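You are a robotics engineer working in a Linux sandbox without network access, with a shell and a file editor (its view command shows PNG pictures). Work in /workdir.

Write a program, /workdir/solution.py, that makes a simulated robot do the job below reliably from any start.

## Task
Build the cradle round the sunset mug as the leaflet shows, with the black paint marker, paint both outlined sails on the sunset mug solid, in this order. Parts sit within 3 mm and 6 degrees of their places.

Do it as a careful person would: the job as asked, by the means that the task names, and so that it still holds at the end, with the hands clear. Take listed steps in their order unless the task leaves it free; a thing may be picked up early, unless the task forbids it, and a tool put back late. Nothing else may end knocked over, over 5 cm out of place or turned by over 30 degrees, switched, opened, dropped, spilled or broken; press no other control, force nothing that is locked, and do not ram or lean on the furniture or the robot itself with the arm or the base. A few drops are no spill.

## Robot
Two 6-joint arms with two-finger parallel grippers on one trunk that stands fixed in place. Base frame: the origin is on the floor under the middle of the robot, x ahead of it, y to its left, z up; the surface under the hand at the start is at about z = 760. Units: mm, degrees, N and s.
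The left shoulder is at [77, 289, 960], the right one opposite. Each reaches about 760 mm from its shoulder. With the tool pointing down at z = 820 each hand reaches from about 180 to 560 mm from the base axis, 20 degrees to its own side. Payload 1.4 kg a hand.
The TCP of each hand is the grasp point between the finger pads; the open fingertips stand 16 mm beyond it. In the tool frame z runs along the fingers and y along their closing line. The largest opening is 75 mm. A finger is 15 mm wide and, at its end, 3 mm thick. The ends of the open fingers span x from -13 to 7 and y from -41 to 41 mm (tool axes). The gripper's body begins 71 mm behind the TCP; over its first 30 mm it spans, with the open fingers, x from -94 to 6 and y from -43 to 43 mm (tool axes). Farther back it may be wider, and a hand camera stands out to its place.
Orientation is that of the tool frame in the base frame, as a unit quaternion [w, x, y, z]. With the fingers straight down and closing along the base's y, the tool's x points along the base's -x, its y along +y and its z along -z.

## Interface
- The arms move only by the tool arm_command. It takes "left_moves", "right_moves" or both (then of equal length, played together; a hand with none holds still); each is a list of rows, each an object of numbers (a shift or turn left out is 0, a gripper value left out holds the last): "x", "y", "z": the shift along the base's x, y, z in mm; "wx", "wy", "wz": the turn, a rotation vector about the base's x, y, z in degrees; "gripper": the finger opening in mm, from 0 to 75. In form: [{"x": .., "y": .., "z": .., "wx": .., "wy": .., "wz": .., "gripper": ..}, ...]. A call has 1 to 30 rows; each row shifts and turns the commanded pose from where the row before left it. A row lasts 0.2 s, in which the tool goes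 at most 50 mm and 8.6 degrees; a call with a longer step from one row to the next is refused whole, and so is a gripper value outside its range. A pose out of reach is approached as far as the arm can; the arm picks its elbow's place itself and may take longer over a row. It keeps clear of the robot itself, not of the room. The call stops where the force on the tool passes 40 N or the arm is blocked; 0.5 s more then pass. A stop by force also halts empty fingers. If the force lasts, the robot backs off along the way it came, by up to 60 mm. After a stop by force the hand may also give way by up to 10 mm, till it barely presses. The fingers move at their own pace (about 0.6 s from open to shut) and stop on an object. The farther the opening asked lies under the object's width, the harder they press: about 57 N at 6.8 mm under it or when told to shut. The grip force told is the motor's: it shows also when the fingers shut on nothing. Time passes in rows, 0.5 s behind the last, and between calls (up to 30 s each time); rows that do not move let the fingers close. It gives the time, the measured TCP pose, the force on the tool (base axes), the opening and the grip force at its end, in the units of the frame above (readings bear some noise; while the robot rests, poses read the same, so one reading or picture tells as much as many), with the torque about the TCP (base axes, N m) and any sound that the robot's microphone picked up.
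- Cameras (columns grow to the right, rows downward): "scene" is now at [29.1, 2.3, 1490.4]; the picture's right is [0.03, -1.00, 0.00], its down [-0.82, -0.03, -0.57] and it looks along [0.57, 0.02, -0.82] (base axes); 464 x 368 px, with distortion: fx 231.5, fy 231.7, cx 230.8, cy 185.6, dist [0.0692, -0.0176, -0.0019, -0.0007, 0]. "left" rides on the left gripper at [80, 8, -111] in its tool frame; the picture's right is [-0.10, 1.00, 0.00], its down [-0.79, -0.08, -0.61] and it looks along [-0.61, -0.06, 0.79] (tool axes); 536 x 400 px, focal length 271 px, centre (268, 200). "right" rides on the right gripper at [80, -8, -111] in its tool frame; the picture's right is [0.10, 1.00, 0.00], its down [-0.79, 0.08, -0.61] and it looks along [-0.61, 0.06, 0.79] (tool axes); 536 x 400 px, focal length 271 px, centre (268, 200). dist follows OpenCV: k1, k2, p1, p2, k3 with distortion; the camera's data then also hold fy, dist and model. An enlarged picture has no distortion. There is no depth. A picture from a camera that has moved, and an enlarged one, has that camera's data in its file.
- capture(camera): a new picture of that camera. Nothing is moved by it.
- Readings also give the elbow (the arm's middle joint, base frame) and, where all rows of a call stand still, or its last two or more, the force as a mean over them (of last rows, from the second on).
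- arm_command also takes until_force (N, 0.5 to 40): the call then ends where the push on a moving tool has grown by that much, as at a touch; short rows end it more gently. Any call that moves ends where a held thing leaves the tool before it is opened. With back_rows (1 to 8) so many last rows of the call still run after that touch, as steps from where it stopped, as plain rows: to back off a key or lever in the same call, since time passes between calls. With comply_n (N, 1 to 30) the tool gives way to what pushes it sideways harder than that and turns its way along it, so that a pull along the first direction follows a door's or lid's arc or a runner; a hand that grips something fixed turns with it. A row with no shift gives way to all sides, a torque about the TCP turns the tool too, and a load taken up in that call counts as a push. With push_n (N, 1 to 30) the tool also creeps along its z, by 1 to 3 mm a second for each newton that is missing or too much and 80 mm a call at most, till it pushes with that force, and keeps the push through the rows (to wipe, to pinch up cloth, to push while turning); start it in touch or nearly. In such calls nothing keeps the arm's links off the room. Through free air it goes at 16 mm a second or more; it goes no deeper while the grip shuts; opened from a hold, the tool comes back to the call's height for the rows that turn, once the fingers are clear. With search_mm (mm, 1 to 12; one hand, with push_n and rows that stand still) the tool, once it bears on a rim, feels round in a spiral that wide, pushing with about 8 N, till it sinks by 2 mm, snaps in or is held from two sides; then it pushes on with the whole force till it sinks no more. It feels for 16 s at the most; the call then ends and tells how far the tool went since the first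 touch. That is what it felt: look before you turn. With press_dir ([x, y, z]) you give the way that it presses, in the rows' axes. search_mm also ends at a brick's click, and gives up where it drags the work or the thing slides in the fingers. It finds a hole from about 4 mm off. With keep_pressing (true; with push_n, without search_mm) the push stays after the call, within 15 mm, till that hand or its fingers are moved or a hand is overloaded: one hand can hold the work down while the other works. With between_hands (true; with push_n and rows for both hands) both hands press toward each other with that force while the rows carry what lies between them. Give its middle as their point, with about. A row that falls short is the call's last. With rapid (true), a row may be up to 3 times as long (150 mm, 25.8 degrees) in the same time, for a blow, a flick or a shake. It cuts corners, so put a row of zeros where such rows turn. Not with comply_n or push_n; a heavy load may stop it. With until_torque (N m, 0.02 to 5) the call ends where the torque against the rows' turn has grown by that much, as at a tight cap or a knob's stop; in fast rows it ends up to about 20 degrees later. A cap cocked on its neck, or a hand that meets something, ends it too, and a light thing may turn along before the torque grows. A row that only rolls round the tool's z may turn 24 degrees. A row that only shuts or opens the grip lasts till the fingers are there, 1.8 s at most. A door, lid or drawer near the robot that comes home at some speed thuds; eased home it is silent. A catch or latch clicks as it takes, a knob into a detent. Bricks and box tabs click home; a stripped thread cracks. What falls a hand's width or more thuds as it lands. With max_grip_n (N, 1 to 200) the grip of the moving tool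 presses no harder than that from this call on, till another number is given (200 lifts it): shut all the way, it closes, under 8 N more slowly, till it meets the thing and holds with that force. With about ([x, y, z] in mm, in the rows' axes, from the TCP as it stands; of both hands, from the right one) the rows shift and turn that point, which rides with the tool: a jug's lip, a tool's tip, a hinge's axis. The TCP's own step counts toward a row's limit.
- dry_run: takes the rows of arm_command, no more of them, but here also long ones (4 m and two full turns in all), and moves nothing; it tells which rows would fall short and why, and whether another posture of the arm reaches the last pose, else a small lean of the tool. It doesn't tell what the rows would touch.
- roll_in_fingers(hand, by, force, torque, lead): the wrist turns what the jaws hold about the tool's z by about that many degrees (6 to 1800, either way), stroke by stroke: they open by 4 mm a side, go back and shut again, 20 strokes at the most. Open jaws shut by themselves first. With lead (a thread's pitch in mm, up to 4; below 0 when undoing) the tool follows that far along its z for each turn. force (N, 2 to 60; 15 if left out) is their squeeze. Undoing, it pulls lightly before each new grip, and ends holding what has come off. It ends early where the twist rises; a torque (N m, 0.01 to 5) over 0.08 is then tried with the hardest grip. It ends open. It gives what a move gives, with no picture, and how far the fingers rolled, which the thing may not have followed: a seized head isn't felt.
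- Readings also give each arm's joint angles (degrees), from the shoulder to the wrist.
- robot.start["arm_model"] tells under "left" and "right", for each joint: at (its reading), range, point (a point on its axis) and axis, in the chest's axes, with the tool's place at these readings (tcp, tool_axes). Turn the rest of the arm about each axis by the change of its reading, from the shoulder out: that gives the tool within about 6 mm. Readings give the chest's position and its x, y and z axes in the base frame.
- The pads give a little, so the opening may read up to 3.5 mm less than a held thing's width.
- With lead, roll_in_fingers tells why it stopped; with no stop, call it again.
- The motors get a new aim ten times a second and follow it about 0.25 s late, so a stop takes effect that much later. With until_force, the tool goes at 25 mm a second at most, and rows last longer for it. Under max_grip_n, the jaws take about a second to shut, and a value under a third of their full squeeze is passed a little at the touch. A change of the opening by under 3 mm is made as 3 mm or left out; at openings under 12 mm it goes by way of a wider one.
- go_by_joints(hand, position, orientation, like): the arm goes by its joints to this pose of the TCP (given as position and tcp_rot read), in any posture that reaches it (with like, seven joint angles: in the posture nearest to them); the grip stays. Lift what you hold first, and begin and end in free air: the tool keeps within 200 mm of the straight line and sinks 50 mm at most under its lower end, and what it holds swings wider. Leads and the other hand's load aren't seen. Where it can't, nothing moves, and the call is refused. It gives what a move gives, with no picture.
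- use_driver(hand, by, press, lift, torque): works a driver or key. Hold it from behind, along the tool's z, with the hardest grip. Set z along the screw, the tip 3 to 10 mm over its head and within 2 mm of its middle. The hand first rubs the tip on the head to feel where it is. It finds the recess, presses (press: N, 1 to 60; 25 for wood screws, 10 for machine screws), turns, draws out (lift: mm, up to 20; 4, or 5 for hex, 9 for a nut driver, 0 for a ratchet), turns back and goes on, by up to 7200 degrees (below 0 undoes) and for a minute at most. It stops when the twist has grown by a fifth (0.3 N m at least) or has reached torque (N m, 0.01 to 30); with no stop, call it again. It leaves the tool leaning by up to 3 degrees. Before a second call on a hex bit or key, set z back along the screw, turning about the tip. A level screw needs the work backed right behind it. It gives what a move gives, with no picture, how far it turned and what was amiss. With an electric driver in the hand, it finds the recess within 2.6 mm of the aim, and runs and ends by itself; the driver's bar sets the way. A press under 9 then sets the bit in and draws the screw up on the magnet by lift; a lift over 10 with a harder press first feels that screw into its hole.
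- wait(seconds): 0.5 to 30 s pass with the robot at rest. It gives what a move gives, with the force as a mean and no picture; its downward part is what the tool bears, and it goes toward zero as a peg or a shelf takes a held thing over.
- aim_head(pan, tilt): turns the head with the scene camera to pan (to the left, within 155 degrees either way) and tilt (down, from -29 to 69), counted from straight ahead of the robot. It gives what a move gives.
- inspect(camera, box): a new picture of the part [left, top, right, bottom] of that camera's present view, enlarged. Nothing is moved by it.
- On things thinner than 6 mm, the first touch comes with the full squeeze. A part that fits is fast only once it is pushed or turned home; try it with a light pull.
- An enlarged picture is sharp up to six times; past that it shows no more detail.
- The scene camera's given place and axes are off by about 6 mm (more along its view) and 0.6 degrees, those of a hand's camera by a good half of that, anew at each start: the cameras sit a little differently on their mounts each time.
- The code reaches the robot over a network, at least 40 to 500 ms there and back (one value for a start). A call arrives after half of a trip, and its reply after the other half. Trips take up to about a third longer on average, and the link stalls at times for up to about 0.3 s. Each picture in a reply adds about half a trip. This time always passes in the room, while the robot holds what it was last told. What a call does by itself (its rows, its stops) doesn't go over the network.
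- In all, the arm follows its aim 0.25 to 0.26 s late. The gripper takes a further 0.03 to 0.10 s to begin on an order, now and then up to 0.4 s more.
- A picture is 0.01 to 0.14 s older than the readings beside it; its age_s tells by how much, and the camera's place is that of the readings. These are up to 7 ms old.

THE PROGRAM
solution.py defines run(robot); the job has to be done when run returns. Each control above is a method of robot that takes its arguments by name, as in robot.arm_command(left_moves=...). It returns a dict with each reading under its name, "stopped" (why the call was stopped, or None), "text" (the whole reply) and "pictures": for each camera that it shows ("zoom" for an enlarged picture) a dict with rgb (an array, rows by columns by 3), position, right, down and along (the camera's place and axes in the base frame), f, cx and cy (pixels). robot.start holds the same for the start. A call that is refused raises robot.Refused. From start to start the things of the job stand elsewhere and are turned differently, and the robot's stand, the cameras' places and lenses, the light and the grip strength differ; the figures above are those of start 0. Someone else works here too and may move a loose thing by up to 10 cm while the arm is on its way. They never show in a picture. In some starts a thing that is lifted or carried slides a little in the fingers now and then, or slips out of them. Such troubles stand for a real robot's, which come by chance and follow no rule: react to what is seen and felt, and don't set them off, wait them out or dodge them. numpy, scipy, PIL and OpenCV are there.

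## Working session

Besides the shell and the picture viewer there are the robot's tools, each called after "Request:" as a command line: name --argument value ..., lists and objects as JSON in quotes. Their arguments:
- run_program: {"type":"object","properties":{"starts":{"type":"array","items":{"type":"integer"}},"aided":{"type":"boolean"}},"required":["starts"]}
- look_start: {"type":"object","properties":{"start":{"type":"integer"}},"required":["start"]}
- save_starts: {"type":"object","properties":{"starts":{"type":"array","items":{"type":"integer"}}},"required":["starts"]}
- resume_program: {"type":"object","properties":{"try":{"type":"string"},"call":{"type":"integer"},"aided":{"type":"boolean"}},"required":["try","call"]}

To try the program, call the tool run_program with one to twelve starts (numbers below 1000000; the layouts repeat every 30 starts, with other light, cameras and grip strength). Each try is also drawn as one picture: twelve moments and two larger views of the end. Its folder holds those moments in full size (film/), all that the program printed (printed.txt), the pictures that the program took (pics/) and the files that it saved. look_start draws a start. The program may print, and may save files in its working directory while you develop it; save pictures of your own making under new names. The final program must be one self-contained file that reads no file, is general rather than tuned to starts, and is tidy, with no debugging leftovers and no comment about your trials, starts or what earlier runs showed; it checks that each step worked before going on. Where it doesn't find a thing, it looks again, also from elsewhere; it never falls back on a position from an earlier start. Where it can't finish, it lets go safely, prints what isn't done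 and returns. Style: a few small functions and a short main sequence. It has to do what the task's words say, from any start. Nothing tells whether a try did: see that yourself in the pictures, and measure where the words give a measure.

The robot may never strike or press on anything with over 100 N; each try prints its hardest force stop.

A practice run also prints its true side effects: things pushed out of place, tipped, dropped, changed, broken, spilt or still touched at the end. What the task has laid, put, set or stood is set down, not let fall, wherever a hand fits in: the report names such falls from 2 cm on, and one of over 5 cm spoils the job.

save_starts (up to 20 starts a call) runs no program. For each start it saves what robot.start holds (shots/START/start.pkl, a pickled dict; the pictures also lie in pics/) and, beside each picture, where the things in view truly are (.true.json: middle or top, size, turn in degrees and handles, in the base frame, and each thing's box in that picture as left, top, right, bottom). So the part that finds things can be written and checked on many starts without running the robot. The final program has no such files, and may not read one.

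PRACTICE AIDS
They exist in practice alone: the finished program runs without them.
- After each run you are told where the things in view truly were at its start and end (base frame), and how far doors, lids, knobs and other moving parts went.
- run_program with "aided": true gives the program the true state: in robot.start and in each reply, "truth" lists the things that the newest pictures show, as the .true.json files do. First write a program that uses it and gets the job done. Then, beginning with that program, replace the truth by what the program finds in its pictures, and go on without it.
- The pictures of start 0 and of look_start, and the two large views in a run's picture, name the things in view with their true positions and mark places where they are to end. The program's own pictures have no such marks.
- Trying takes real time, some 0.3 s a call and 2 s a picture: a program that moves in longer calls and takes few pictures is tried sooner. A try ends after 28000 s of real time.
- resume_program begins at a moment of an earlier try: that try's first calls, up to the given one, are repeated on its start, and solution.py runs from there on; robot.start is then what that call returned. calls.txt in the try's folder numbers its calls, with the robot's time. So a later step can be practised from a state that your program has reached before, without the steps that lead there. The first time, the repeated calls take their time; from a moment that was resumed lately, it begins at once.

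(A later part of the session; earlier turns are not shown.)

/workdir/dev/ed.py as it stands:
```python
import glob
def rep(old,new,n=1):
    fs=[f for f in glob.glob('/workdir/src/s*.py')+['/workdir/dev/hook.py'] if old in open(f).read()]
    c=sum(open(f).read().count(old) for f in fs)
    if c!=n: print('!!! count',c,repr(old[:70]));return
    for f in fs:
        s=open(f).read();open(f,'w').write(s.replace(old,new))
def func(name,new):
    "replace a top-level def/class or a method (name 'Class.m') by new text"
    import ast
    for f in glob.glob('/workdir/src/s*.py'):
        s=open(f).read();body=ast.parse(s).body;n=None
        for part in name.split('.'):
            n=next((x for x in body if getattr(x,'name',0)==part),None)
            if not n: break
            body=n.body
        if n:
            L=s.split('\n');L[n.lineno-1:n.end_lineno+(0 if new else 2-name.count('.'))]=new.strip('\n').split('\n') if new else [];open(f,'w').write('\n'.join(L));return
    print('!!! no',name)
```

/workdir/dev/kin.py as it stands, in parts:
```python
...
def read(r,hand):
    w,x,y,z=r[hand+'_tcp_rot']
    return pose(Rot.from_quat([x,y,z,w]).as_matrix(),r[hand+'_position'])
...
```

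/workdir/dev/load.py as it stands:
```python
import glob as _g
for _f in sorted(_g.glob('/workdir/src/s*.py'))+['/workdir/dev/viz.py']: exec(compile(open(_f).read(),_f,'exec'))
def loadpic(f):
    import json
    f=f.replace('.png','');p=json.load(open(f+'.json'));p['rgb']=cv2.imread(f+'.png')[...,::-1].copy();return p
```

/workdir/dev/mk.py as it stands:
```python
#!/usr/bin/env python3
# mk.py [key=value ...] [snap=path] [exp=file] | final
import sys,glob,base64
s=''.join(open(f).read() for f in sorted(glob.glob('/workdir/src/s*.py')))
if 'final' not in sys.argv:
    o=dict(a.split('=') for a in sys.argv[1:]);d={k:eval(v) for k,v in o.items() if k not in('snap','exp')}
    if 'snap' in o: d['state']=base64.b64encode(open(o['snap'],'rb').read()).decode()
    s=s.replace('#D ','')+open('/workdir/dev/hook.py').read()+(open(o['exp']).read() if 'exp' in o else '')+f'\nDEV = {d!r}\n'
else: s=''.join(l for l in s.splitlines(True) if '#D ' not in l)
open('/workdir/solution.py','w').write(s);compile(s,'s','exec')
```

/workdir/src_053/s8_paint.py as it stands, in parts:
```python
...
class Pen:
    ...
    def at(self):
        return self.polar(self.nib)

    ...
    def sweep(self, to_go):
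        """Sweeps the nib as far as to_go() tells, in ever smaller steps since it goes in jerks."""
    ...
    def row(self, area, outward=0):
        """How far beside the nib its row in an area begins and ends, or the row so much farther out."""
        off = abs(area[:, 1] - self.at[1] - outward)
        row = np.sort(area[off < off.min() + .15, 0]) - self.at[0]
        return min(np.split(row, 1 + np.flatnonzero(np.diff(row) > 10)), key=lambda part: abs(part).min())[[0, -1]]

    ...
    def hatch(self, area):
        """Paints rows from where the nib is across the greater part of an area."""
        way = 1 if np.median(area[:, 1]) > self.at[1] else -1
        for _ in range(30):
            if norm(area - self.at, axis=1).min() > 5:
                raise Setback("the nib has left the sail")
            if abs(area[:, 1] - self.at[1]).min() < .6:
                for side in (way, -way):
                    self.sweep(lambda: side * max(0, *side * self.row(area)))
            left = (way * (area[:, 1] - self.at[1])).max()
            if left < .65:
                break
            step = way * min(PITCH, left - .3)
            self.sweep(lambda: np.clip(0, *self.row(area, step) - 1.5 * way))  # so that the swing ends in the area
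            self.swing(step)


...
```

View /workdir/pics/m.png

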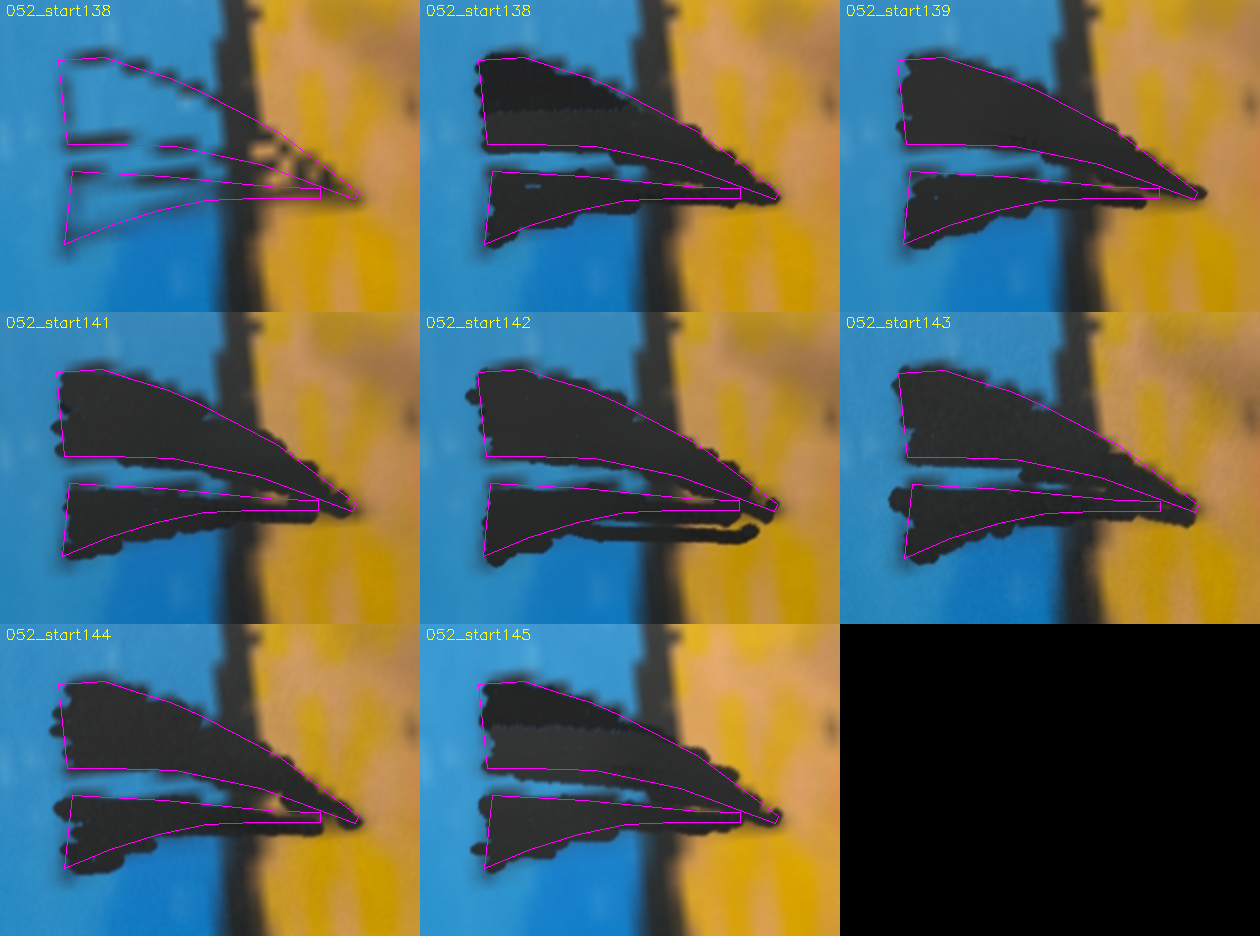

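```bash
cd /workdir; sed -n 1,178p src/s8_paint.py
```

```text
# ---------------------------------------------------------------- painting

# The mug's print, along its axis and round it toward the handle: the sails' outlines and the horizon.
SAILS = [[(-20.6, -2.8), (-21.3, -9.8), (-17.5, -10), (-15, -9.2), (-12, -8.3), (-9.5, -7.2), (-3, -3.8), (3.7, 1.2), (3.4, 1.8),
          (-4.5, -1.1), (-11.6, -2.6), (-17, -2.8)],
         [(-20.2, -.5), (-12.5, -.1), (-3, .8), (.5, .9), (.5, 1.7), (-5, 1.7), (-9, 1.9), (-13, 2.7), (-17, 4), (-20.8, 5.6)]]
HORIZON = [(-6.4, -15), (-6.4, 11)]
CHART, CHART_SIZE, DOTS = np.array([-26, -15]), (260, 350), 10  # the print's unrolled part: corner, pixels, pixels a mm
MIDDLE = (180, 130)
NIB, NIB_RADIUS, LINE_WIDTH, PITCH = (0, 0, 64.2), .8, 1.4, .8
SWEEP, DIP, SWING = np.eye(6)[[0, 3, 4]]  # the joints that paint
PRESS = .9  # degrees by which the wrist is asked to dip beyond the glaze
EASE = -.3  # the same while the nib is pushed outward, when it would dig in
BRACE = np.array([0, .22, .25, 0, 0, 0])  # what shoulder and elbow give under that push


def on_mug(pixels, lift=0.):
    u, w = np.moveaxis(np.asarray(pixels) / DOTS + CHART, -1, 0)
    return np.stack([(41 + lift) * np.sin(w / 41), (41 + lift) * np.cos(w / 41), u], -1)


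def on_chart(places):
    return np.int32((places - CHART) * DOTS + .5)


def best_shift(pattern, image, reach=25):
    """By how many pixels a pattern must be moved to match an image of its size."""
    scores = cv2.matchTemplate(np.float32(image), np.float32(pattern[reach:-reach, reach:-reach]), cv2.TM_CCORR)
    return np.array(cv2.minMaxLoc(cv2.GaussianBlur(scores, (0, 0), 4))[3]) - reach


class Pen:
    """Moves the held marker's nib by three joints alone, so that the others' friction keeps them still.

    The first joint sweeps it along the mug. The soft wrist rests it on the glaze and swings it from row to row."""

    def __init__(self, arm, bench, mug):
        self.arm, self.mug, self.cradle = arm, mug, bench.but(bench.the(MUG))
        self.down, self.depth = False, 0
        arm.offset = arm.calibrated_offset
        travel(arm, bench, self.stance(MIDDLE, 25))
        gauge(arm, bench)

    def stance(self, pixel, height):
        """The tool's pose with the nib over a place, seen from the side, ahead of the wrist and a little beside it."""
        arm, point = self.arm, apply(self.mug.pose, on_mug(pixel, height))
        nib = apply(arm.held.pose, NIB)
        aside = turn("y", 12 - np.degrees(np.arctan2(nib[0] + 44, nib[2] + 166.3))) @ shift(-nib)
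        return pointing(point, arm.bearing(point), 40, 81) @ aside

    def poise(self, pixel):
        """Brings the nib high over a place, and eases the joints so that none is about to slip."""
        arm = self.arm
        self.look()
        joints = arm.joints(self.stance(pixel, NIB_RADIUS)) - 4.5 * DIP
        arm.follow(Leg(joints - 1.5, 6), Leg(joints, 3))
        #D LOG('  poise', arm.joints(arm.pose) - joints, 'fr', arm.friction, 'drift', arm.drift)
        arm.learn(joints)
        arm.lean *= 0
        self.command, self.pivot, self.path = solve_joints(arm.aim, arm.shoulder), arm.shoulder + arm.offset, []
        self.move(np.full(6, -.35))
        self.free_lag = self.wrist_lag()

    def look(self):
        """Finds the mug and the marker in a new picture, and from them where the nib is or would land."""
        arm, mug = self.arm, self.mug
        before = arm.pose @ arm.held.pose
        view = arm.look(np.vstack([mug.corners, apply(before, ring(8, 20 * Z, 4))]), 4)
        held, marker = best_fit(MARKER, before, view, (.3, .1, .3, .2, .4, .2), arm.hiders(), arm.pose, 2)
        if held < .78:
            held, marker = best_fit(MARKER, before, view, (3, .3, 3, .5, 6, .5), arm.hiders(), arm.pose)
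        hiders = self.cradle + arm.hiders() + [Thing(MARKER, marker)]
        share, seen = best_fit(MUG, mug.pose, view, (1, 1, 1, .05, 1, .05), hiders, tries=3)
        if min(held, share) < .4:
            raise Setback("the marker or the mug is not seen where it should be")
        arm.held.pose, riding = inv(arm.pose) @ [marker, seen]
        arm.zero = arm.zero + gap(mug.pose, seen)[4] * DIP
        arm.offset = arm.offset + spot(mug.pose - arm.pose @ riding)
        self.locate(apply(arm.pose @ arm.held.pose, NIB))
        #D _Dev.view = view; _Dev.rec.append(dict(call=_Dev.calls, cam=view.pose, seen=seen, command=solve_joints(arm.aim, arm.shoulder), marker=marker, held=arm.held.pose, down=self.down, q=solve_joints(arm.reading, arm.shoulder), nib=apply(inv(mug.pose), self.nib), depth=self.depth, drop=self.drop, shares=(held, share)))

    def locate(self, nib):
        """A picture tells the nib's depth poorly; while it is down, the glaze tells it."""
        arm = self.arm
        ray = unit(nib - spot(arm.pose @ arm.camera))
        if self.down:
            if abs(self.way_to_glaze(nib, ray)) > 4:
                raise Setback("the nib is off the glaze")
            self.depth = self.way_to_glaze(nib, ray)
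        self.moves = arm.jacobian(arm.joints(arm.pose), nib)[:3]
        self.drop = self.way_to_glaze(nib + self.depth * ray, self.moves @ DIP)
        self.nib = nib + self.depth * ray + self.drop * self.moves @ DIP
        if self.down:
            x, y, z = apply(inv(self.mug.pose), self.nib)
            self.path.append((z, 41 * np.arctan2(x, y)))

    def way_to_glaze(self, point, direction):
        """How many times direction takes the nib from point to the glaze, or nearest to it."""
        p, d = apply(inv(self.mug.pose), point)[:2], (direction @ self.mug.pose[:3, :3])[:2]
        return (-p @ d - np.sqrt(max(0, (p @ d) ** 2 - d @ d * (p @ p - (41 + NIB_RADIUS) ** 2)))) / (d @ d)

    def polar(self, points):
        """How far round the shoulder, and how far from it."""
        x, y, _ = (points - self.pivot).T
        return np.stack([WORK_REACH * np.arctan2(y, x), np.hypot(x, y)], -1)

    def places(self, pixels):
        return self.polar(apply(self.mug.pose, on_mug(pixels, NIB_RADIUS)))

    @property
    def at(self):
        return self.polar(self.nib)

    def wrist_lag(self):
        return (self.command - solve_joints(self.arm.reading, self.arm.shoulder))[3]

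    def move(self, change, look=True):
        """Changes the joints' commands gently, keeping the nib's push on the glaze as it was."""
        arm, rows = self.arm, []
        if self.down:
            change = change + (self.free_lag + (EASE if change @ SWING > 0 else PRESS) - self.wrist_lag()) * DIP
        count = int(abs(change).max() / .35) + 1
        for _ in range(count):
            self.command += change / count
            rows += arm.rows_to(arm.chain(self.command)[0])
        arm.send(rows + [{"x": 0}])
        if look:
            self.look()

    def play(self, way):
        """The part of its play that the first joint's command can safely cross to turn this way."""
        turned, self.arm.lean[0] = way - self.arm.lean[0], way
        return turned * (self.arm.friction[0] + BACKLASH[0]) / 2

    def sweep(self, to_go):
        """Sweeps the nib as far as to_go() tells, in ever smaller steps since it goes in jerks."""
        way = np.sign(to_go())
        for longest in range(3, 40, 2):
            if way * to_go() < .9:
                break
            step = np.clip(way * to_go() - 2, .6, longest if self.down else 2)
            self.move((self.play(way) + way * np.degrees(step / WORK_REACH)) * SWEEP)

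    def row(self, area, outward=0):
        """How far beside the nib its row in an area begins and ends, or the row so much farther out."""
        off = abs(area[:, 1] - self.at[1] - outward)
        row = np.sort(area[off < off.min() + .15, 0]) - self.at[0]
        return min(np.split(row, 1 + np.flatnonzero(np.diff(row) > 10)), key=lambda part: abs(part).min())[[0, -1]]

    def swing(self, outward):
        """Takes the nib about so much farther from the shoulder, and some times as far to the left."""
        moved = self.nib + self.moves @ SWING
        gain = self.polar(moved + self.way_to_glaze(moved, self.moves @ DIP) * self.moves @ DIP)[1] - self.at[1]
        if gain < .3:
            raise Setback("the wrist cannot swing the nib that far")
        self.move(np.clip(outward / gain, -1, 1) * SWING)

    def land(self, goal):
        self.move((self.drop - 1.4) * DIP)
        for _ in range(12):
            if abs(goal[1] - self.at[1]) > .6:
                self.swing(.8 * (goal[1] - self.at[1]))
            elif abs(goal[0] - self.at[0]) > 1.4:
                self.sweep(lambda: goal[0] - self.at[0])
        if norm(goal - self.at) > 2:
            raise Setback("the nib would land in the wrong place")
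        self.down = True
        self.move(self.drop * DIP + BRACE)
        #D LOG('  landed', self.at - goal, 'depth', self.depth, 'lag', self.wrist_lag() - self.free_lag)
        if goal[1] - self.at[1] > 1.7:
            raise Setback("the nib has landed short")

    def lift(self):
        if self.down:
            self.down = False
            self.move(self.play(0) * SWEEP, look=False)
        self.move(-4.5 * DIP - BRACE, look=False)
```

```bash
cd /workdir/dev; cat > t78.py <<'E'
exec(open('load.py').read())
import sys
R=pickle.load(open(f'../runs/{sys.argv[1]}/rec.pkl','rb'));print(R[0].keys())
seg=[]
for r in R+[dict(down=False)]:
    if r['down']: seg.append((r['call'],r['nib'][2],41*np.arctan2(*r['nib'][:2])))
    elif seg:
        s=np.array(seg);print(int(s[0,0]),int(s[-1,0]),'u',s[:,1].min().round(1),s[:,1].max().round(1),'w',s[:,2].min().round(1),s[:,2].max().round(1));seg=[]
E
python t78.py 052_start142; grep -E " bare | outline |SETBACK" ../runs/052_start142/log.txt | cut -c1-120
```

```text
dict_keys(['call', 'cam', 'seen', 'command', 'marker', 'held', 'down', 'q', 'nib', 'depth', 'drop', 'shares'])
527 527 u -15.8 -15.8 w -4.6 -4.6
537 611 u -20.1 -9.3 w -7.4 -5.4
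626 850 u -20.2 3.8 w -6.5 2.4
883 991 u -19.3 -3.4 w 0.6 5.8
1006 1048 u -20.9 -8.1 w -8.3 -6.7
1077 1097 u -13.0 1.8 w 0.0 4.1
1130 1148 u -12.0 0.6 w 1.5 2.6
1181 1211 u -19.8 -15.2 w -9.5 -8.0
1242 1314 u -12.6 1.6 w 1.1 2.4
503 1084s outline [1 -2]
527 1111s SETBACK the nib has landed short
618 1206s bare [0.738, 1.0] slip [-10 -8]
857 1437s bare [0.113, 0.972] slip [-10 -7]
998 1576s bare [0.12, 0.087] slip [-9 -6]
1055 1638s bare [0.041, 0.089] slip [-10 -6]
1104 1695s bare [0.038, 0.077] slip [-10 -6]
1155 1752s bare [0.036, 0.04] slip [-10 -6]
1218 1819s bare [0.024, 0.073] slip [-9 -5]
1321 1925s bare [0.022, 0.03] slip [-9 -5]
```

```bash
cd /workdir/dev; cat > t79.py <<'E'
exec(open('load.py').read())
import sys,glob
R=pickle.load(open(f'../runs/052_start142/rec.pkl','rb'))
for r in R:
    if 1068<r['call']<1100: print(r['call'],int(r['down']),np.array([r['nib'][2],41*np.arctan2(*r['nib'][:2]),r['depth'],r['drop']]).round(1),r['command'],r['q'])
# all landings: jump in w, by order and place
J=[]
for f in sorted(glob.glob('../runs/0[45][2468]_*/rec.pkl')):
    if f.split('/')[2]<'046': continue
    R=pickle.load(open(f,'rb'));k=0
    for a,b in zip(R,R[1:]):
        if b['down'] and not a['down']:
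            w=[41*np.arctan2(*r['nib'][:2]) for r in(a,b)];J.append((k,w[0],w[1]-w[0],b['depth']-a['depth']));k+=1
J=np.array(J)
for name,m in(('first',J[:,0]==0),('later',J[:,0]>0)): print(name,m.sum(),np.percentile(J[m,2],[0,5,25,50,75,95,100]))
E
python t79.py
```

```text
1069 0 [-7.9  1.6 -2.3  0.9] [ 11.98 -20.61 146.66  11.5    6.71 -70.4 ] [ 12.14 -20.55 146.75  11.55   6.75 -70.64]
1071 0 [-7.9  1.5 -2.3  0.9] [ 11.88 -20.63 146.68  11.51   6.71 -70.39] [ 12.14 -20.55 146.75  11.55   6.75 -70.64]
1073 0 [-8.1  1.9 -2.3  0.9] [ 11.76 -20.63 146.67  11.51   6.72 -70.41] [ 12.25 -20.53 146.74  11.54   6.5  -70.53]
1075 0 [-9.9  1.9 -2.3  0.9] [ 11.67 -20.62 146.67  11.51   6.72 -70.4 ] [ 11.98 -20.57 146.77  11.52   6.53 -70.61]
1077 1 [-10.5   0.2  -1.4  -0. ] [ 11.67 -20.39 146.92  13.56   6.72 -70.4 ] [ 11.55 -20.6  146.79  12.21   6.84 -70.55]
1079 1 [-10.2   0.   -1.1   0. ] [ 12.36 -20.41 146.94  13.33   6.72 -70.4 ] [ 11.88 -20.6  146.81  12.19   6.8  -70.76]
1081 1 [-9.5  0.  -1.1  0. ] [ 12.47 -20.4  146.94  13.29   6.71 -70.39] [ 11.99 -20.61 146.81  12.18   6.72 -70.68]
1083 1 [-9.8  0.4 -1.   0. ] [ 12.46 -20.41 146.93  13.31   5.95 -70.39] [ 12.01 -20.61 146.83  12.21   6.56 -70.72]
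1085 1 [-11.7   1.3  -1.1   0. ] [ 12.46 -20.41 146.93  13.34   5.18 -70.4 ] [ 12.21 -20.56 146.73  12.57   5.74 -70.68]
1087 1 [-13.    2.2  -1.7  -0. ] [ 11.77 -20.4  146.92  13.69   5.19 -70.4 ] [ 11.92 -20.56 146.78  12.71   5.65 -70.76]
1089 1 [-12.6   2.9  -1.4   0. ] [ 12.88 -20.39 146.93  13.81   5.18 -70.4 ] [ 12.81 -20.64 146.8   12.92   4.87 -70.62]
1091 1 [-10.    3.9  -1.6  -0. ] [ 13.75 -20.4  146.93  14.04   5.18 -70.4 ] [ 13.57 -20.61 146.86  13.02   4.52 -70.77]
1093 1 [-5.2  4.  -1.8 -0. ] [ 14.97 -20.39 146.93  14.13   5.17 -70.39] [ 14.33 -20.61 146.8   13.17   4.76 -70.88]
1095 1 [ 0.3  4.1 -1.6 -0. ] [ 15.75 -20.4  146.94  14.28   5.17 -70.38] [ 15.33 -20.59 146.77  13.25   4.64 -70.97]
1097 1 [ 1.8  4.1 -1.4  0. ] [ 15.83 -20.4  146.92  14.38   5.18 -70.4 ] [ 15.77 -20.75 146.93  13.08   4.37 -70.8 ]
first 21 [-1.46 -0.2   0.15  0.85  1.48  2.09  2.28]
later 107 [-1.75 -1.32 -0.77 -0.22  0.29  1.04  1.59]
```

```bash
cd /workdir/dev; cat > e52.py <<'E'
from ed import *
rep('''            if abs(area[:, 1] - self.at[1]).min() < .6:
                for side in (way, -way):
                    self.sweep(lambda: side * max(0, *side * self.row(area)))
''','''            if self.off_rows(area) < .6:
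                for side in (way, -way):
                    self.sweep(lambda: side * max(0, *side * self.row(area)) * (self.off_rows(area) < .9))
''')
rep('''    def swing(self, outward):''','''    def off_rows(self, area):
        return abs(area[:, 1] - self.at[1]).min()

    def swing(self, outward):''')
E
PYTHONPATH=. python e52.py; python mk.py setbacks=12 until=4800; cp ../src/*.py ../src_053/
```

```text
(no output)
```

Request:
run_program --starts '[159,170,189,200,146,147,148,149]'

```text
start 159: the program ran to its end; ended at 2263 s after 1629 calls; force stops 0; side effects: none; picture: runs/053_start159/film.png
truly, at the start (base frame, mm): vee block middle [426.0, 159.0, 792.0], turned -89.0 degrees; vee block middle [478.0, 160.0, 792.0], turned -89.0 degrees; stop peg middle [454.0, 82.0, 802.0], turned -89.0 degrees; stop peg middle [454.0, 38.0, 802.0], turned -89.0 degrees; stop peg middle [455.0, -6.0, 802.0], turned -89.0 degrees; hand rest middle [374.0, 249.0, 793.0], turned 29.0 degrees; cork pad middle [449.0, 295.0, 781.0], turned -89.0 degrees; sunset mug middle [590.0, -115.0, 792.0], turned -83.0 degrees; black paint marker middle [434.0, -165.0, 766.0], turned 164.0 degrees; small ware board middle [452.0, 142.0, 770.0], turned -89.0 degrees; wheel head middle [615.0, 200.0, 816.0], turned to -0.0 degrees (shut 0.0, open 360.0); banding wheel middle [615.0, 200.0, 780.0], turned -90.0 degrees; cradle base middle [575.0, -305.0, 771.0], turned -90.0 degrees
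truly, at the end (base frame, mm): vee block middle [394.0, -272.0, 795.0], turned 178.0 degrees; vee block middle [392.0, -331.0, 795.0], turned -2.0 degrees; stop peg middle [390.0, -359.0, 805.0], turned 12.0 degrees; stop peg middle [394.0, -245.0, 805.0], turned 62.0 degrees; stop peg middle [335.0, -332.0, 805.0], turned -129.0 degrees; hand rest middle [462.0, -316.0, 806.0], turned -2.0 degrees; cork pad middle [462.0, -316.0, 842.0], turned -2.0 degrees; sunset mug middle [372.0, -302.0, 844.0], turned -2.0 degrees; black paint marker middle [339.0, -509.0, 766.0], turned 150.0 degrees; test tile middle [480.0, -640.0, 763.0], turned -82.0 degrees; cradle base middle [400.0, -302.0, 771.0], turned -2.0 degrees; hair dryer middle [553.0, 455.0, 789.0], turned -152.0 degrees; sponge middle [460.0, -800.0, 776.0]; cap of the black marker middle [567.0, -456.0, 766.0], turned -44.0 degrees
truly, parts that move: wheel head turns from 0 (shut) to 360 (open) degrees: -0 at the start, -0 to -0 on the way, -0 at the end; hair dryer switch slides from 0 (shut) to 16 (open) mm: -0 at the start, -0 to -0 on the way, -0 at the end; nib of the black marker slides from 0 (shut) to 3 (open) mm: -0 at the start, -0 to 0.5 on the way, -0 at the end
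The cradle is built and both sails are painted solid.
clock 2263.0 calls 1629

start 170: the program ran to its end; ended at 2250 s after 1284 calls; force stops 0; side effects: none; picture: runs/053_start170/film.png
truly, at the start (base frame, mm): vee block middle [481.0, 34.0, 792.0], turned -90.0 degrees; vee block middle [533.0, 34.0, 792.0], turned -90.0 degrees; stop peg middle [506.0, -44.0, 802.0], turned -90.0 degrees; stop peg middle [506.0, -88.0, 802.0], turned -90.0 degrees; stop peg middle [506.0, -132.0, 802.0], turned -90.0 degrees; hand rest middle [507.0, 111.0, 803.0], turned -90.0 degrees; cork pad middle [508.0, 169.0, 781.0], turned -90.0 degrees; sunset mug middle [640.0, -215.0, 792.0], turned -83.0 degrees; black paint marker middle [498.0, -262.0, 766.0], turned 142.0 degrees; small ware board middle [507.0, 16.0, 770.0], turned -90.0 degrees; hair dryer middle [603.0, 355.0, 789.0], turned -152.0 degrees; hair dryer switch middle [648.0, 346.0, 805.0], slid to -0.0 (shut 0.0, open 16.0); cradle base middle [625.0, -405.0, 771.0], turned -90.0 degrees
truly, at the end (base frame, mm): vee block middle [402.0, -268.0, 795.0], turned 179.0 degrees; vee block middle [401.0, -328.0, 795.0], turned 179.0 degrees; stop peg middle [400.0, -355.0, 805.0], turned 27.0 degrees; stop peg middle [403.0, -241.0, 805.0], turned 76.0 degrees; stop peg middle [344.0, -328.0, 805.0], turned -124.0 degrees; hand rest middle [472.0, -312.0, 806.0], turned 178.0 degrees; cork pad middle [471.0, -311.0, 842.0], turned -2.0 degrees; sunset mug middle [381.0, -298.0, 844.0], turned -1.0 degrees; black paint marker middle [334.0, -508.0, 766.0], turned -29.0 degrees; cap of the black marker middle [513.0, -582.0, 766.0], turned -66.0 degrees; cradle base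 middle [409.0, -298.0, 771.0], turned -2.0 degrees; test tile middle [530.0, -740.0, 763.0], turned -82.0 degrees
truly, parts that move: hair dryer switch slides from 0 (shut) to 16 (open) mm: -0 at the start, -0 to -0 on the way, -0 at the end; wheel head turns from 0 (shut) to 360 (open) degrees: -0 at the start, -0 to -0 on the way, -0 at the end; nib of the black marker slides from 0 (shut) to 3 (open) mm: -0 at the start, -0 to -0 on the way, -0 at the end
The cradle is built and both sails are painted solid.
clock 2249.7 calls 1284

start 189: the program ran to its end; ended at 2077 s after 1374 calls; force stops 0; side effects: none; picture: runs/053_start189/film.png
truly, at the start (base frame, mm): vee block middle [426.0, 159.0, 792.0], turned -89.0 degrees; vee block middle [478.0, 160.0, 792.0], turned -89.0 degrees; stop peg middle [454.0, 82.0, 802.0], turned -89.0 degrees; stop peg middle [454.0, 38.0, 802.0], turned -89.0 degrees; stop peg middle [455.0, -6.0, 802.0], turned -89.0 degrees; hand rest middle [374.0, 249.0, 793.0], turned 29.0 degrees; cork pad middle [449.0, 295.0, 781.0], turned -89.0 degrees; sunset mug middle [590.0, -115.0, 792.0], turned -83.0 degrees; black paint marker middle [434.0, -165.0, 766.0], turned 164.0 degrees; hair dryer middle [553.0, 455.0, 789.0], turned -152.0 degrees; hair dryer switch middle [598.0, 446.0, 805.0], slid to -0.0 (shut 0.0, open 16.0); small ware board middle [452.0, 142.0, 770.0], turned -89.0 degrees; cradle base middle [575.0, -305.0, 771.0], turned -90.0 degrees
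truly, at the end (base frame, mm): vee block middle [398.0, -251.0, 795.0], turned -177.0 degrees; vee block middle [400.0, -310.0, 795.0], turned 3.0 degrees; stop peg middle [401.0, -338.0, 805.0], turned -103.0 degrees; stop peg middle [395.0, -225.0, 805.0], turned 65.0 degrees; stop peg middle [343.0, -315.0, 805.0], turned -124.0 degrees; hand rest middle [469.0, -290.0, 806.0], turned 3.0 degrees; cork pad middle [468.0, -290.0, 842.0], turned 3.0 degrees; sunset mug middle [378.0, -283.0, 844.0], turned 3.0 degrees; black paint marker middle [344.0, -502.0, 766.0], turned 150.0 degrees; test tile middle [480.0, -640.0, 763.0], turned -82.0 degrees; hair dryer middle [553.0, 455.0, 789.0], turned -152.0 degrees; sponge middle [460.0, -800.0, 776.0]; cradle base middle [406.0, -281.0, 771.0], turned 3.0 degrees; cap of the black marker middle [567.0, -456.0, 766.0], turned -44.0 degrees
truly, parts that move: hair dryer switch slides from 0 (shut) to 16 (open) mm: -0 at the start, -0 to -0 on the way, -0 at the end; wheel head turns from 0 (shut) to 360 (open) degrees: -0 at the start, -0 to -0 on the way, -0 at the end; nib of the black marker slides from 0 (shut) to 3 (open) mm: -0 at the start, -0 to -0 on the way, -0 at the end
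The cradle is built and both sails are painted solid.
clock 2077.4 calls 1374

start 200: the program ran to its end; ended at 2706 s after 1810 calls; force stops 0; side effects: none; picture: runs/053_start200/film.png
truly, at the start (base frame, mm): vee block middle [481.0, 34.0, 792.0], turned -90.0 degrees; vee block middle [533.0, 34.0, 792.0], turned -90.0 degrees; stop peg middle [506.0, -44.0, 802.0], turned -90.0 degrees; stop peg middle [506.0, -88.0, 802.0], turned -90.0 degrees; stop peg middle [506.0, -132.0, 802.0], turned -90.0 degrees; hand rest middle [507.0, 111.0, 803.0], turned -90.0 degrees; cork pad middle [508.0, 169.0, 781.0], turned -90.0 degrees; sunset mug middle [640.0, -215.0, 792.0], turned -83.0 degrees; black paint marker middle [498.0, -262.0, 766.0], turned 142.0 degrees; hair dryer middle [603.0, 355.0, 789.0], turned -152.0 degrees; hair dryer switch middle [648.0, 346.0, 805.0], slid to -0.0 (shut 0.0, open 16.0); small ware board middle [507.0, 16.0, 770.0], turned -90.0 degrees; cradle base middle [625.0, -405.0, 771.0], turned -90.0 degrees
truly, at the end (base frame, mm): vee block middle [393.0, -262.0, 795.0], turned -180.0 degrees; vee block middle [393.0, -322.0, 795.0], turned -180.0 degrees; stop peg middle [393.0, -350.0, 805.0], turned 42.0 degrees; stop peg middle [393.0, -236.0, 805.0], turned 77.0 degrees; stop peg middle [336.0, -325.0, 805.0], turned -116.0 degrees; hand rest middle [462.0, -304.0, 806.0], turned -180.0 degrees; cork pad middle [462.0, -304.0, 842.0], turned 0.0 degrees; sunset mug middle [372.0, -292.0, 844.0], turned 0.0 degrees; black paint marker middle [321.0, -529.0, 766.0], turned -29.0 degrees; cap of the black marker middle [513.0, -582.0, 766.0], turned -66.0 degrees; cradle base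 middle [400.0, -293.0, 771.0], turned 0.0 degrees; test tile middle [530.0, -740.0, 763.0], turned -82.0 degrees
truly, parts that move: hair dryer switch slides from 0 (shut) to 16 (open) mm: -0 at the start, -0 to -0 on the way, -0 at the end; wheel head turns from 0 (shut) to 360 (open) degrees: -0 at the start, -0 to -0 on the way, -0 at the end; nib of the black marker slides from 0 (shut) to 3 (open) mm: -0 at the start, -0 to -0 on the way, -0 at the end
Trying again: the fingers missed the cradle base
Trying again: the right arm stopped in row 10 (right hand): the held thing left the tool; the commanded pose is now the measured one
Trying again: the fingers missed the cradle base
Trying again: the right arm stopped in row 9 (right hand): the held thing left the tool; the commanded pose is now the measured one
Trying again: the fingers missed the cradle base
Trying again: the right arm stopped in row 9 (right hand): the held thing left the tool; the commanded pose is now the measured one
Trying again: the fingers missed the cradle base
Trying again: the fingers missed the cradle base
Trying again: the fingers missed the cradle base
The cradle is built and both sails are painted solid.
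clock 2705.9 calls 1810

start 146: the program ran to its end; ended at 2295 s after 1305 calls; force stops 0; side effects: none; picture: runs/053_start146/film.png
truly, at the start (base frame, mm): vee block middle [409.0, 89.0, 792.0], turned -93.0 degrees; vee block middle [461.0, 86.0, 792.0], turned -93.0 degrees; stop peg middle [430.0, 9.0, 802.0], turned -93.0 degrees; stop peg middle [428.0, -34.0, 802.0], turned -93.0 degrees; stop peg middle [425.0, -78.0, 802.0], turned -93.0 degrees; hand rest middle [439.0, 164.0, 803.0], turned -93.0 degrees; cork pad middle [487.0, 250.0, 778.0], turned -153.0 degrees; sunset mug middle [590.0, -165.0, 792.0], turned -83.0 degrees; black paint marker middle [451.0, -253.0, 766.0], turned 149.0 degrees; small ware board middle [434.0, 69.0, 770.0], turned -93.0 degrees; hair dryer middle [553.0, 405.0, 789.0], turned -152.0 degrees; hair dryer switch middle [598.0, 396.0, 805.0], slid to -0.0 (shut 0.0, open 16.0); cradle base middle [575.0, -355.0, 771.0], turned -90.0 degrees
truly, at the end (base frame, mm): vee block middle [405.0, -269.0, 795.0], turned 177.0 degrees; vee block middle [402.0, -329.0, 795.0], turned 177.0 degrees; stop peg middle [401.0, -357.0, 805.0], turned 35.0 degrees; stop peg middle [406.0, -244.0, 805.0], turned 52.0 degrees; stop peg middle [346.0, -328.0, 805.0], turned -20.0 degrees; hand rest middle [473.0, -315.0, 806.0], turned -3.0 degrees; cork pad middle [473.0, -314.0, 842.0], turned 177.0 degrees; sunset mug middle [383.0, -299.0, 844.0], turned -3.0 degrees; black paint marker middle [346.0, -513.0, 766.0], turned -30.0 degrees; cap of the black marker middle [507.0, -568.0, 766.0], turned -59.0 degrees; test tile middle [480.0, -690.0, 763.0], turned -82.0 degrees; cradle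 base middle [411.0, -300.0, 771.0], turned -3.0 degrees; hair dryer middle [553.0, 405.0, 789.0], turned -152.0 degrees; sponge middle [460.0, -850.0, 776.0]
truly, parts that move: hair dryer switch slides from 0 (shut) to 16 (open) mm: -0 at the start, -0 to -0 on the way, -0 at the end; wheel head turns from 0 (shut) to 360 (open) degrees: -0 at the start, -0 to -0 on the way, -0 at the end; nib of the black marker slides from 0 (shut) to 3 (open) mm: -0 at the start, -0 to -0 on the way, -0 at the end
The cradle is built and both sails are painted solid.
clock 2295.0 calls 1305

start 147: the program ran to its end; ended at 1916 s after 1213 calls; force stops 0; side effects: none; picture: runs/053_start147/film.png
truly, at the start (base frame, mm): vee block middle [412.0, 147.0, 792.0], turned -95.0 degrees; vee block middle [464.0, 143.0, 792.0], turned -95.0 degrees; stop peg middle [431.0, 67.0, 802.0], turned -95.0 degrees; stop peg middle [428.0, 23.0, 802.0], turned -95.0 degrees; stop peg middle [424.0, -21.0, 802.0], turned -95.0 degrees; hand rest middle [493.0, 238.0, 803.0], turned -167.0 degrees; cork pad middle [400.0, 327.0, 772.0], turned 22.0 degrees; sunset mug middle [590.0, -115.0, 792.0], turned -83.0 degrees; black paint marker middle [457.0, -146.0, 766.0], turned 160.0 degrees; small ware board middle [436.0, 127.0, 770.0], turned -95.0 degrees; hair dryer middle [553.0, 455.0, 789.0], turned -152.0 degrees; cradle base middle [575.0, -305.0, 771.0], turned -90.0 degrees; hair dryer switch middle [598.0, 446.0, 805.0], slid to -0.0 (shut 0.0, open 16.0)
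truly, at the end (base frame, mm): vee block middle [399.0, -280.0, 795.0], turned 178.0 degrees; vee block middle [397.0, -339.0, 795.0], turned -2.0 degrees; stop peg middle [396.0, -367.0, 805.0], turned -125.0 degrees; stop peg middle [400.0, -253.0, 805.0], turned 53.0 degrees; stop peg middle [340.0, -339.0, 805.0], turned -86.0 degrees; hand rest middle [468.0, -325.0, 806.0], turned -2.0 degrees; cork pad middle [468.0, -325.0, 842.0], turned 177.0 degrees; sunset mug middle [377.0, -308.0, 844.0], turned -2.0 degrees; black paint marker middle [344.0, -502.0, 766.0], turned 149.0 degrees; test tile middle [480.0, -640.0, 763.0], turned -82.0 degrees; cradle base middle [406.0, -310.0, 771.0], turned -2.0 degrees; hair dryer middle [553.0, 455.0, 789.0], turned -152.0 degrees; sponge middle [460.0, -800.0, 776.0]; cap of the black marker middle [568.0, -445.0, 766.0], turned -48.0 degrees; hair dryer switch middle [598.0, 446.0, 805.0], slid to -0.0 (shut 0.0, open 16.0)
truly, parts that move: hair dryer switch slides from 0 (shut) to 16 (open) mm: -0 at the start, -0 to -0 on the way, -0 at the end; wheel head turns from 0 (shut) to 360 (open) degrees: -0 at the start, -0 to -0 on the way, -0 at the end; nib of the black marker slides from 0 (shut) to 3 (open) mm: -0 at the start, -0 to -0 on the way, -0 at the end
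The cradle is built and both sails are painted solid.
clock 1915.5 calls 1213

start 148: the program ran to its end; ended at 2153 s after 1501 calls; force stops 0; side effects: none; picture: runs/053_start148/film.png
truly, at the start (base frame, mm): vee block middle [414.0, 137.0, 792.0], turned -88.0 degrees; vee block middle [466.0, 139.0, 792.0], turned -88.0 degrees; stop peg middle [442.0, 60.0, 802.0], turned -88.0 degrees; stop peg middle [444.0, 16.0, 802.0], turned -88.0 degrees; stop peg middle [445.0, -28.0, 802.0], turned -88.0 degrees; hand rest middle [389.0, 350.0, 793.0], turned -171.0 degrees; cork pad middle [500.0, 285.0, 772.0], turned 9.0 degrees; sunset mug middle [590.0, -115.0, 792.0], turned -83.0 degrees; black paint marker middle [447.0, -181.0, 766.0], turned 145.0 degrees; small ware board middle [440.0, 120.0, 770.0], turned -88.0 degrees; wheel head middle [615.0, 200.0, 816.0], turned to -0.0 degrees (shut 0.0, open 360.0); banding wheel middle [615.0, 200.0, 780.0], turned -90.0 degrees; cradle base middle [575.0, -305.0, 771.0], turned -90.0 degrees; cap of the black marker middle [479.0, -499.0, 766.0], turned -63.0 degrees
truly, at the end (base frame, mm): vee block middle [397.0, -276.0, 795.0], turned 178.0 degrees; vee block middle [395.0, -336.0, 795.0], turned -2.0 degrees; stop peg middle [393.0, -364.0, 805.0], turned 15.0 degrees; stop peg middle [397.0, -250.0, 805.0], turned -148.0 degrees; stop peg middle [338.0, -336.0, 805.0], turned -122.0 degrees; hand rest middle [465.0, -320.0, 806.0], turned 178.0 degrees; cork pad middle [464.0, -320.0, 842.0], turned -2.0 degrees; sunset mug middle [375.0, -306.0, 844.0], turned -2.0 degrees; black paint marker middle [318.0, -518.0, 766.0], turned -30.0 degrees; cap of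 the black marker middle [479.0, -499.0, 766.0], turned -63.0 degrees; test tile middle [480.0, -640.0, 763.0], turned -82.0 degrees; cradle base middle [403.0, -307.0, 771.0], turned -2.0 degrees; hair dryer middle [553.0, 455.0, 789.0], turned -152.0 degrees; sponge middle [460.0, -800.0, 776.0]
truly, parts that move: wheel head turns from 0 (shut) to 360 (open) degrees: -0 at the start, -0 to -0 on the way, -0 at the end; hair dryer switch slides from 0 (shut) to 16 (open) mm: -0 at the start, -0 to -0 on the way, -0 at the end; nib of the black marker slides from 0 (shut) to 3 (open) mm: -0 at the start, -0 to -0 on the way, -0 at the end
The cradle is built and both sails are painted solid.
clock 2152.8 calls 1501

start 149: the program ran to its end; ended at 2498 s after 1921 calls; force stops 0; side effects: none; picture: runs/053_start149/film.png
truly, at the start (base frame, mm): vee block middle [411.0, 209.0, 792.0], turned -92.0 degrees; vee block middle [463.0, 208.0, 792.0], turned -92.0 degrees; stop peg middle [435.0, 130.0, 802.0], turned -92.0 degrees; stop peg middle [434.0, 86.0, 802.0], turned -92.0 degrees; stop peg middle [433.0, 42.0, 802.0], turned -92.0 degrees; hand rest middle [440.0, 285.0, 803.0], turned -92.0 degrees; cork pad middle [514.0, 104.0, 773.0], turned 174.0 degrees; sunset mug middle [590.0, -65.0, 792.0], turned -83.0 degrees; black paint marker middle [456.0, -162.0, 766.0], turned 137.0 degrees; hair dryer middle [553.0, 505.0, 789.0], turned -152.0 degrees; cradle base middle [575.0, -255.0, 771.0], turned -90.0 degrees; hair dryer switch middle [598.0, 496.0, 805.0], slid to -0.0 (shut 0.0, open 16.0); small ware board middle [437.0, 190.0, 770.0], turned -92.0 degrees; wheel head middle [615.0, 250.0, 816.0], turned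 to -0.0 degrees (shut 0.0, open 360.0); cap of the black marker middle [445.0, -481.0, 766.0], turned -71.0 degrees
truly, at the end (base frame, mm): vee block middle [393.0, -257.0, 795.0], turned 176.0 degrees; vee block middle [389.0, -317.0, 795.0], turned -4.0 degrees; stop peg middle [386.0, -344.0, 805.0], turned -179.0 degrees; stop peg middle [394.0, -231.0, 805.0], turned 58.0 degrees; stop peg middle [332.0, -315.0, 805.0], turned -60.0 degrees; hand rest middle [459.0, -304.0, 806.0], turned 176.0 degrees; cork pad middle [459.0, -304.0, 842.0], turned -4.0 degrees; sunset mug middle [370.0, -286.0, 844.0], turned -4.0 degrees; black paint marker middle [313.0, -538.0, 766.0], turned 150.0 degrees; cap of the black marker middle [445.0, -481.0, 766.0], turned -71.0 degrees; test tile middle [480.0, -590.0, 763.0], turned -82.0 degrees; sponge middle [460.0, -750.0, 776.0]; cradle base middle [398.0, -288.0, 771.0], turned -4.0 degrees; hair dryer middle [553.0, 505.0, 789.0], turned -152.0 degrees
truly, parts that move: hair dryer switch slides from 0 (shut) to 16 (open) mm: -0 at the start, -0 to -0 on the way, -0 at the end; wheel head turns from 0 (shut) to 360 (open) degrees: -0 at the start, -0 to -0 on the way, -0 at the end; nib of the black marker slides from 0 (shut) to 3 (open) mm: -0 at the start, -0 to 0.1 on the way, -0 at the end
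Trying again: the cork pad sits askew in the fingers
The cradle is built and both sails are painted solid.
clock 2498.1 calls 1921
```

```bash
cd /workdir; ls; wc -l src/*.py; grep -n -i -E "missed|left the tool|setback" runs/053_start200/log.txt | head -40
```

```text
__pycache__
dev
pics
runs
shots
solution.py
solution_049_final.py
src
src_043
src_044
src_045
src_046
src_048
src_052
src_053
start0
   85 src/s1_geom.py
  256 src/s2_shapes.py
  215 src/s3_vision.py
  192 src/s4_arm.py
  171 src/s5_bench.py
  169 src/s6_plan.py
  405 src/s7_skills.py
  270 src/s8_paint.py
   54 src/s9_main.py
 1817 total
30:95 215s SETBACK the fingers missed the cradle base
37:112 250s STOPPED stopped in row 10 (right hand): the held thing left the tool; the commanded pose is now the measured one
38:112 250s SETBACK the right arm stopped in row 10 (right hand): the held thing left the tool; the commanded pose is now the measured one
44:133 287s SETBACK the fingers missed the cradle base
50:149 316s STOPPED stopped in row 9 (right hand): the held thing left the tool; the commanded pose is now the measured one
51:149 316s SETBACK the right arm stopped in row 9 (right hand): the held thing left the tool; the commanded pose is now the measured one
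57:170 352s SETBACK the fingers missed the cradle base
63:186 381s STOPPED stopped in row 9 (right hand): the held thing left the tool; the commanded pose is now the measured one
64:186 381s SETBACK the right arm stopped in row 9 (right hand): the held thing left the tool; the commanded pose is now the measured one
71:209 427s SETBACK the fingers missed the cradle base
77:228 465s SETBACK the fingers missed the cradle base
93:272 560s SETBACK the fingers missed the cradle base
```

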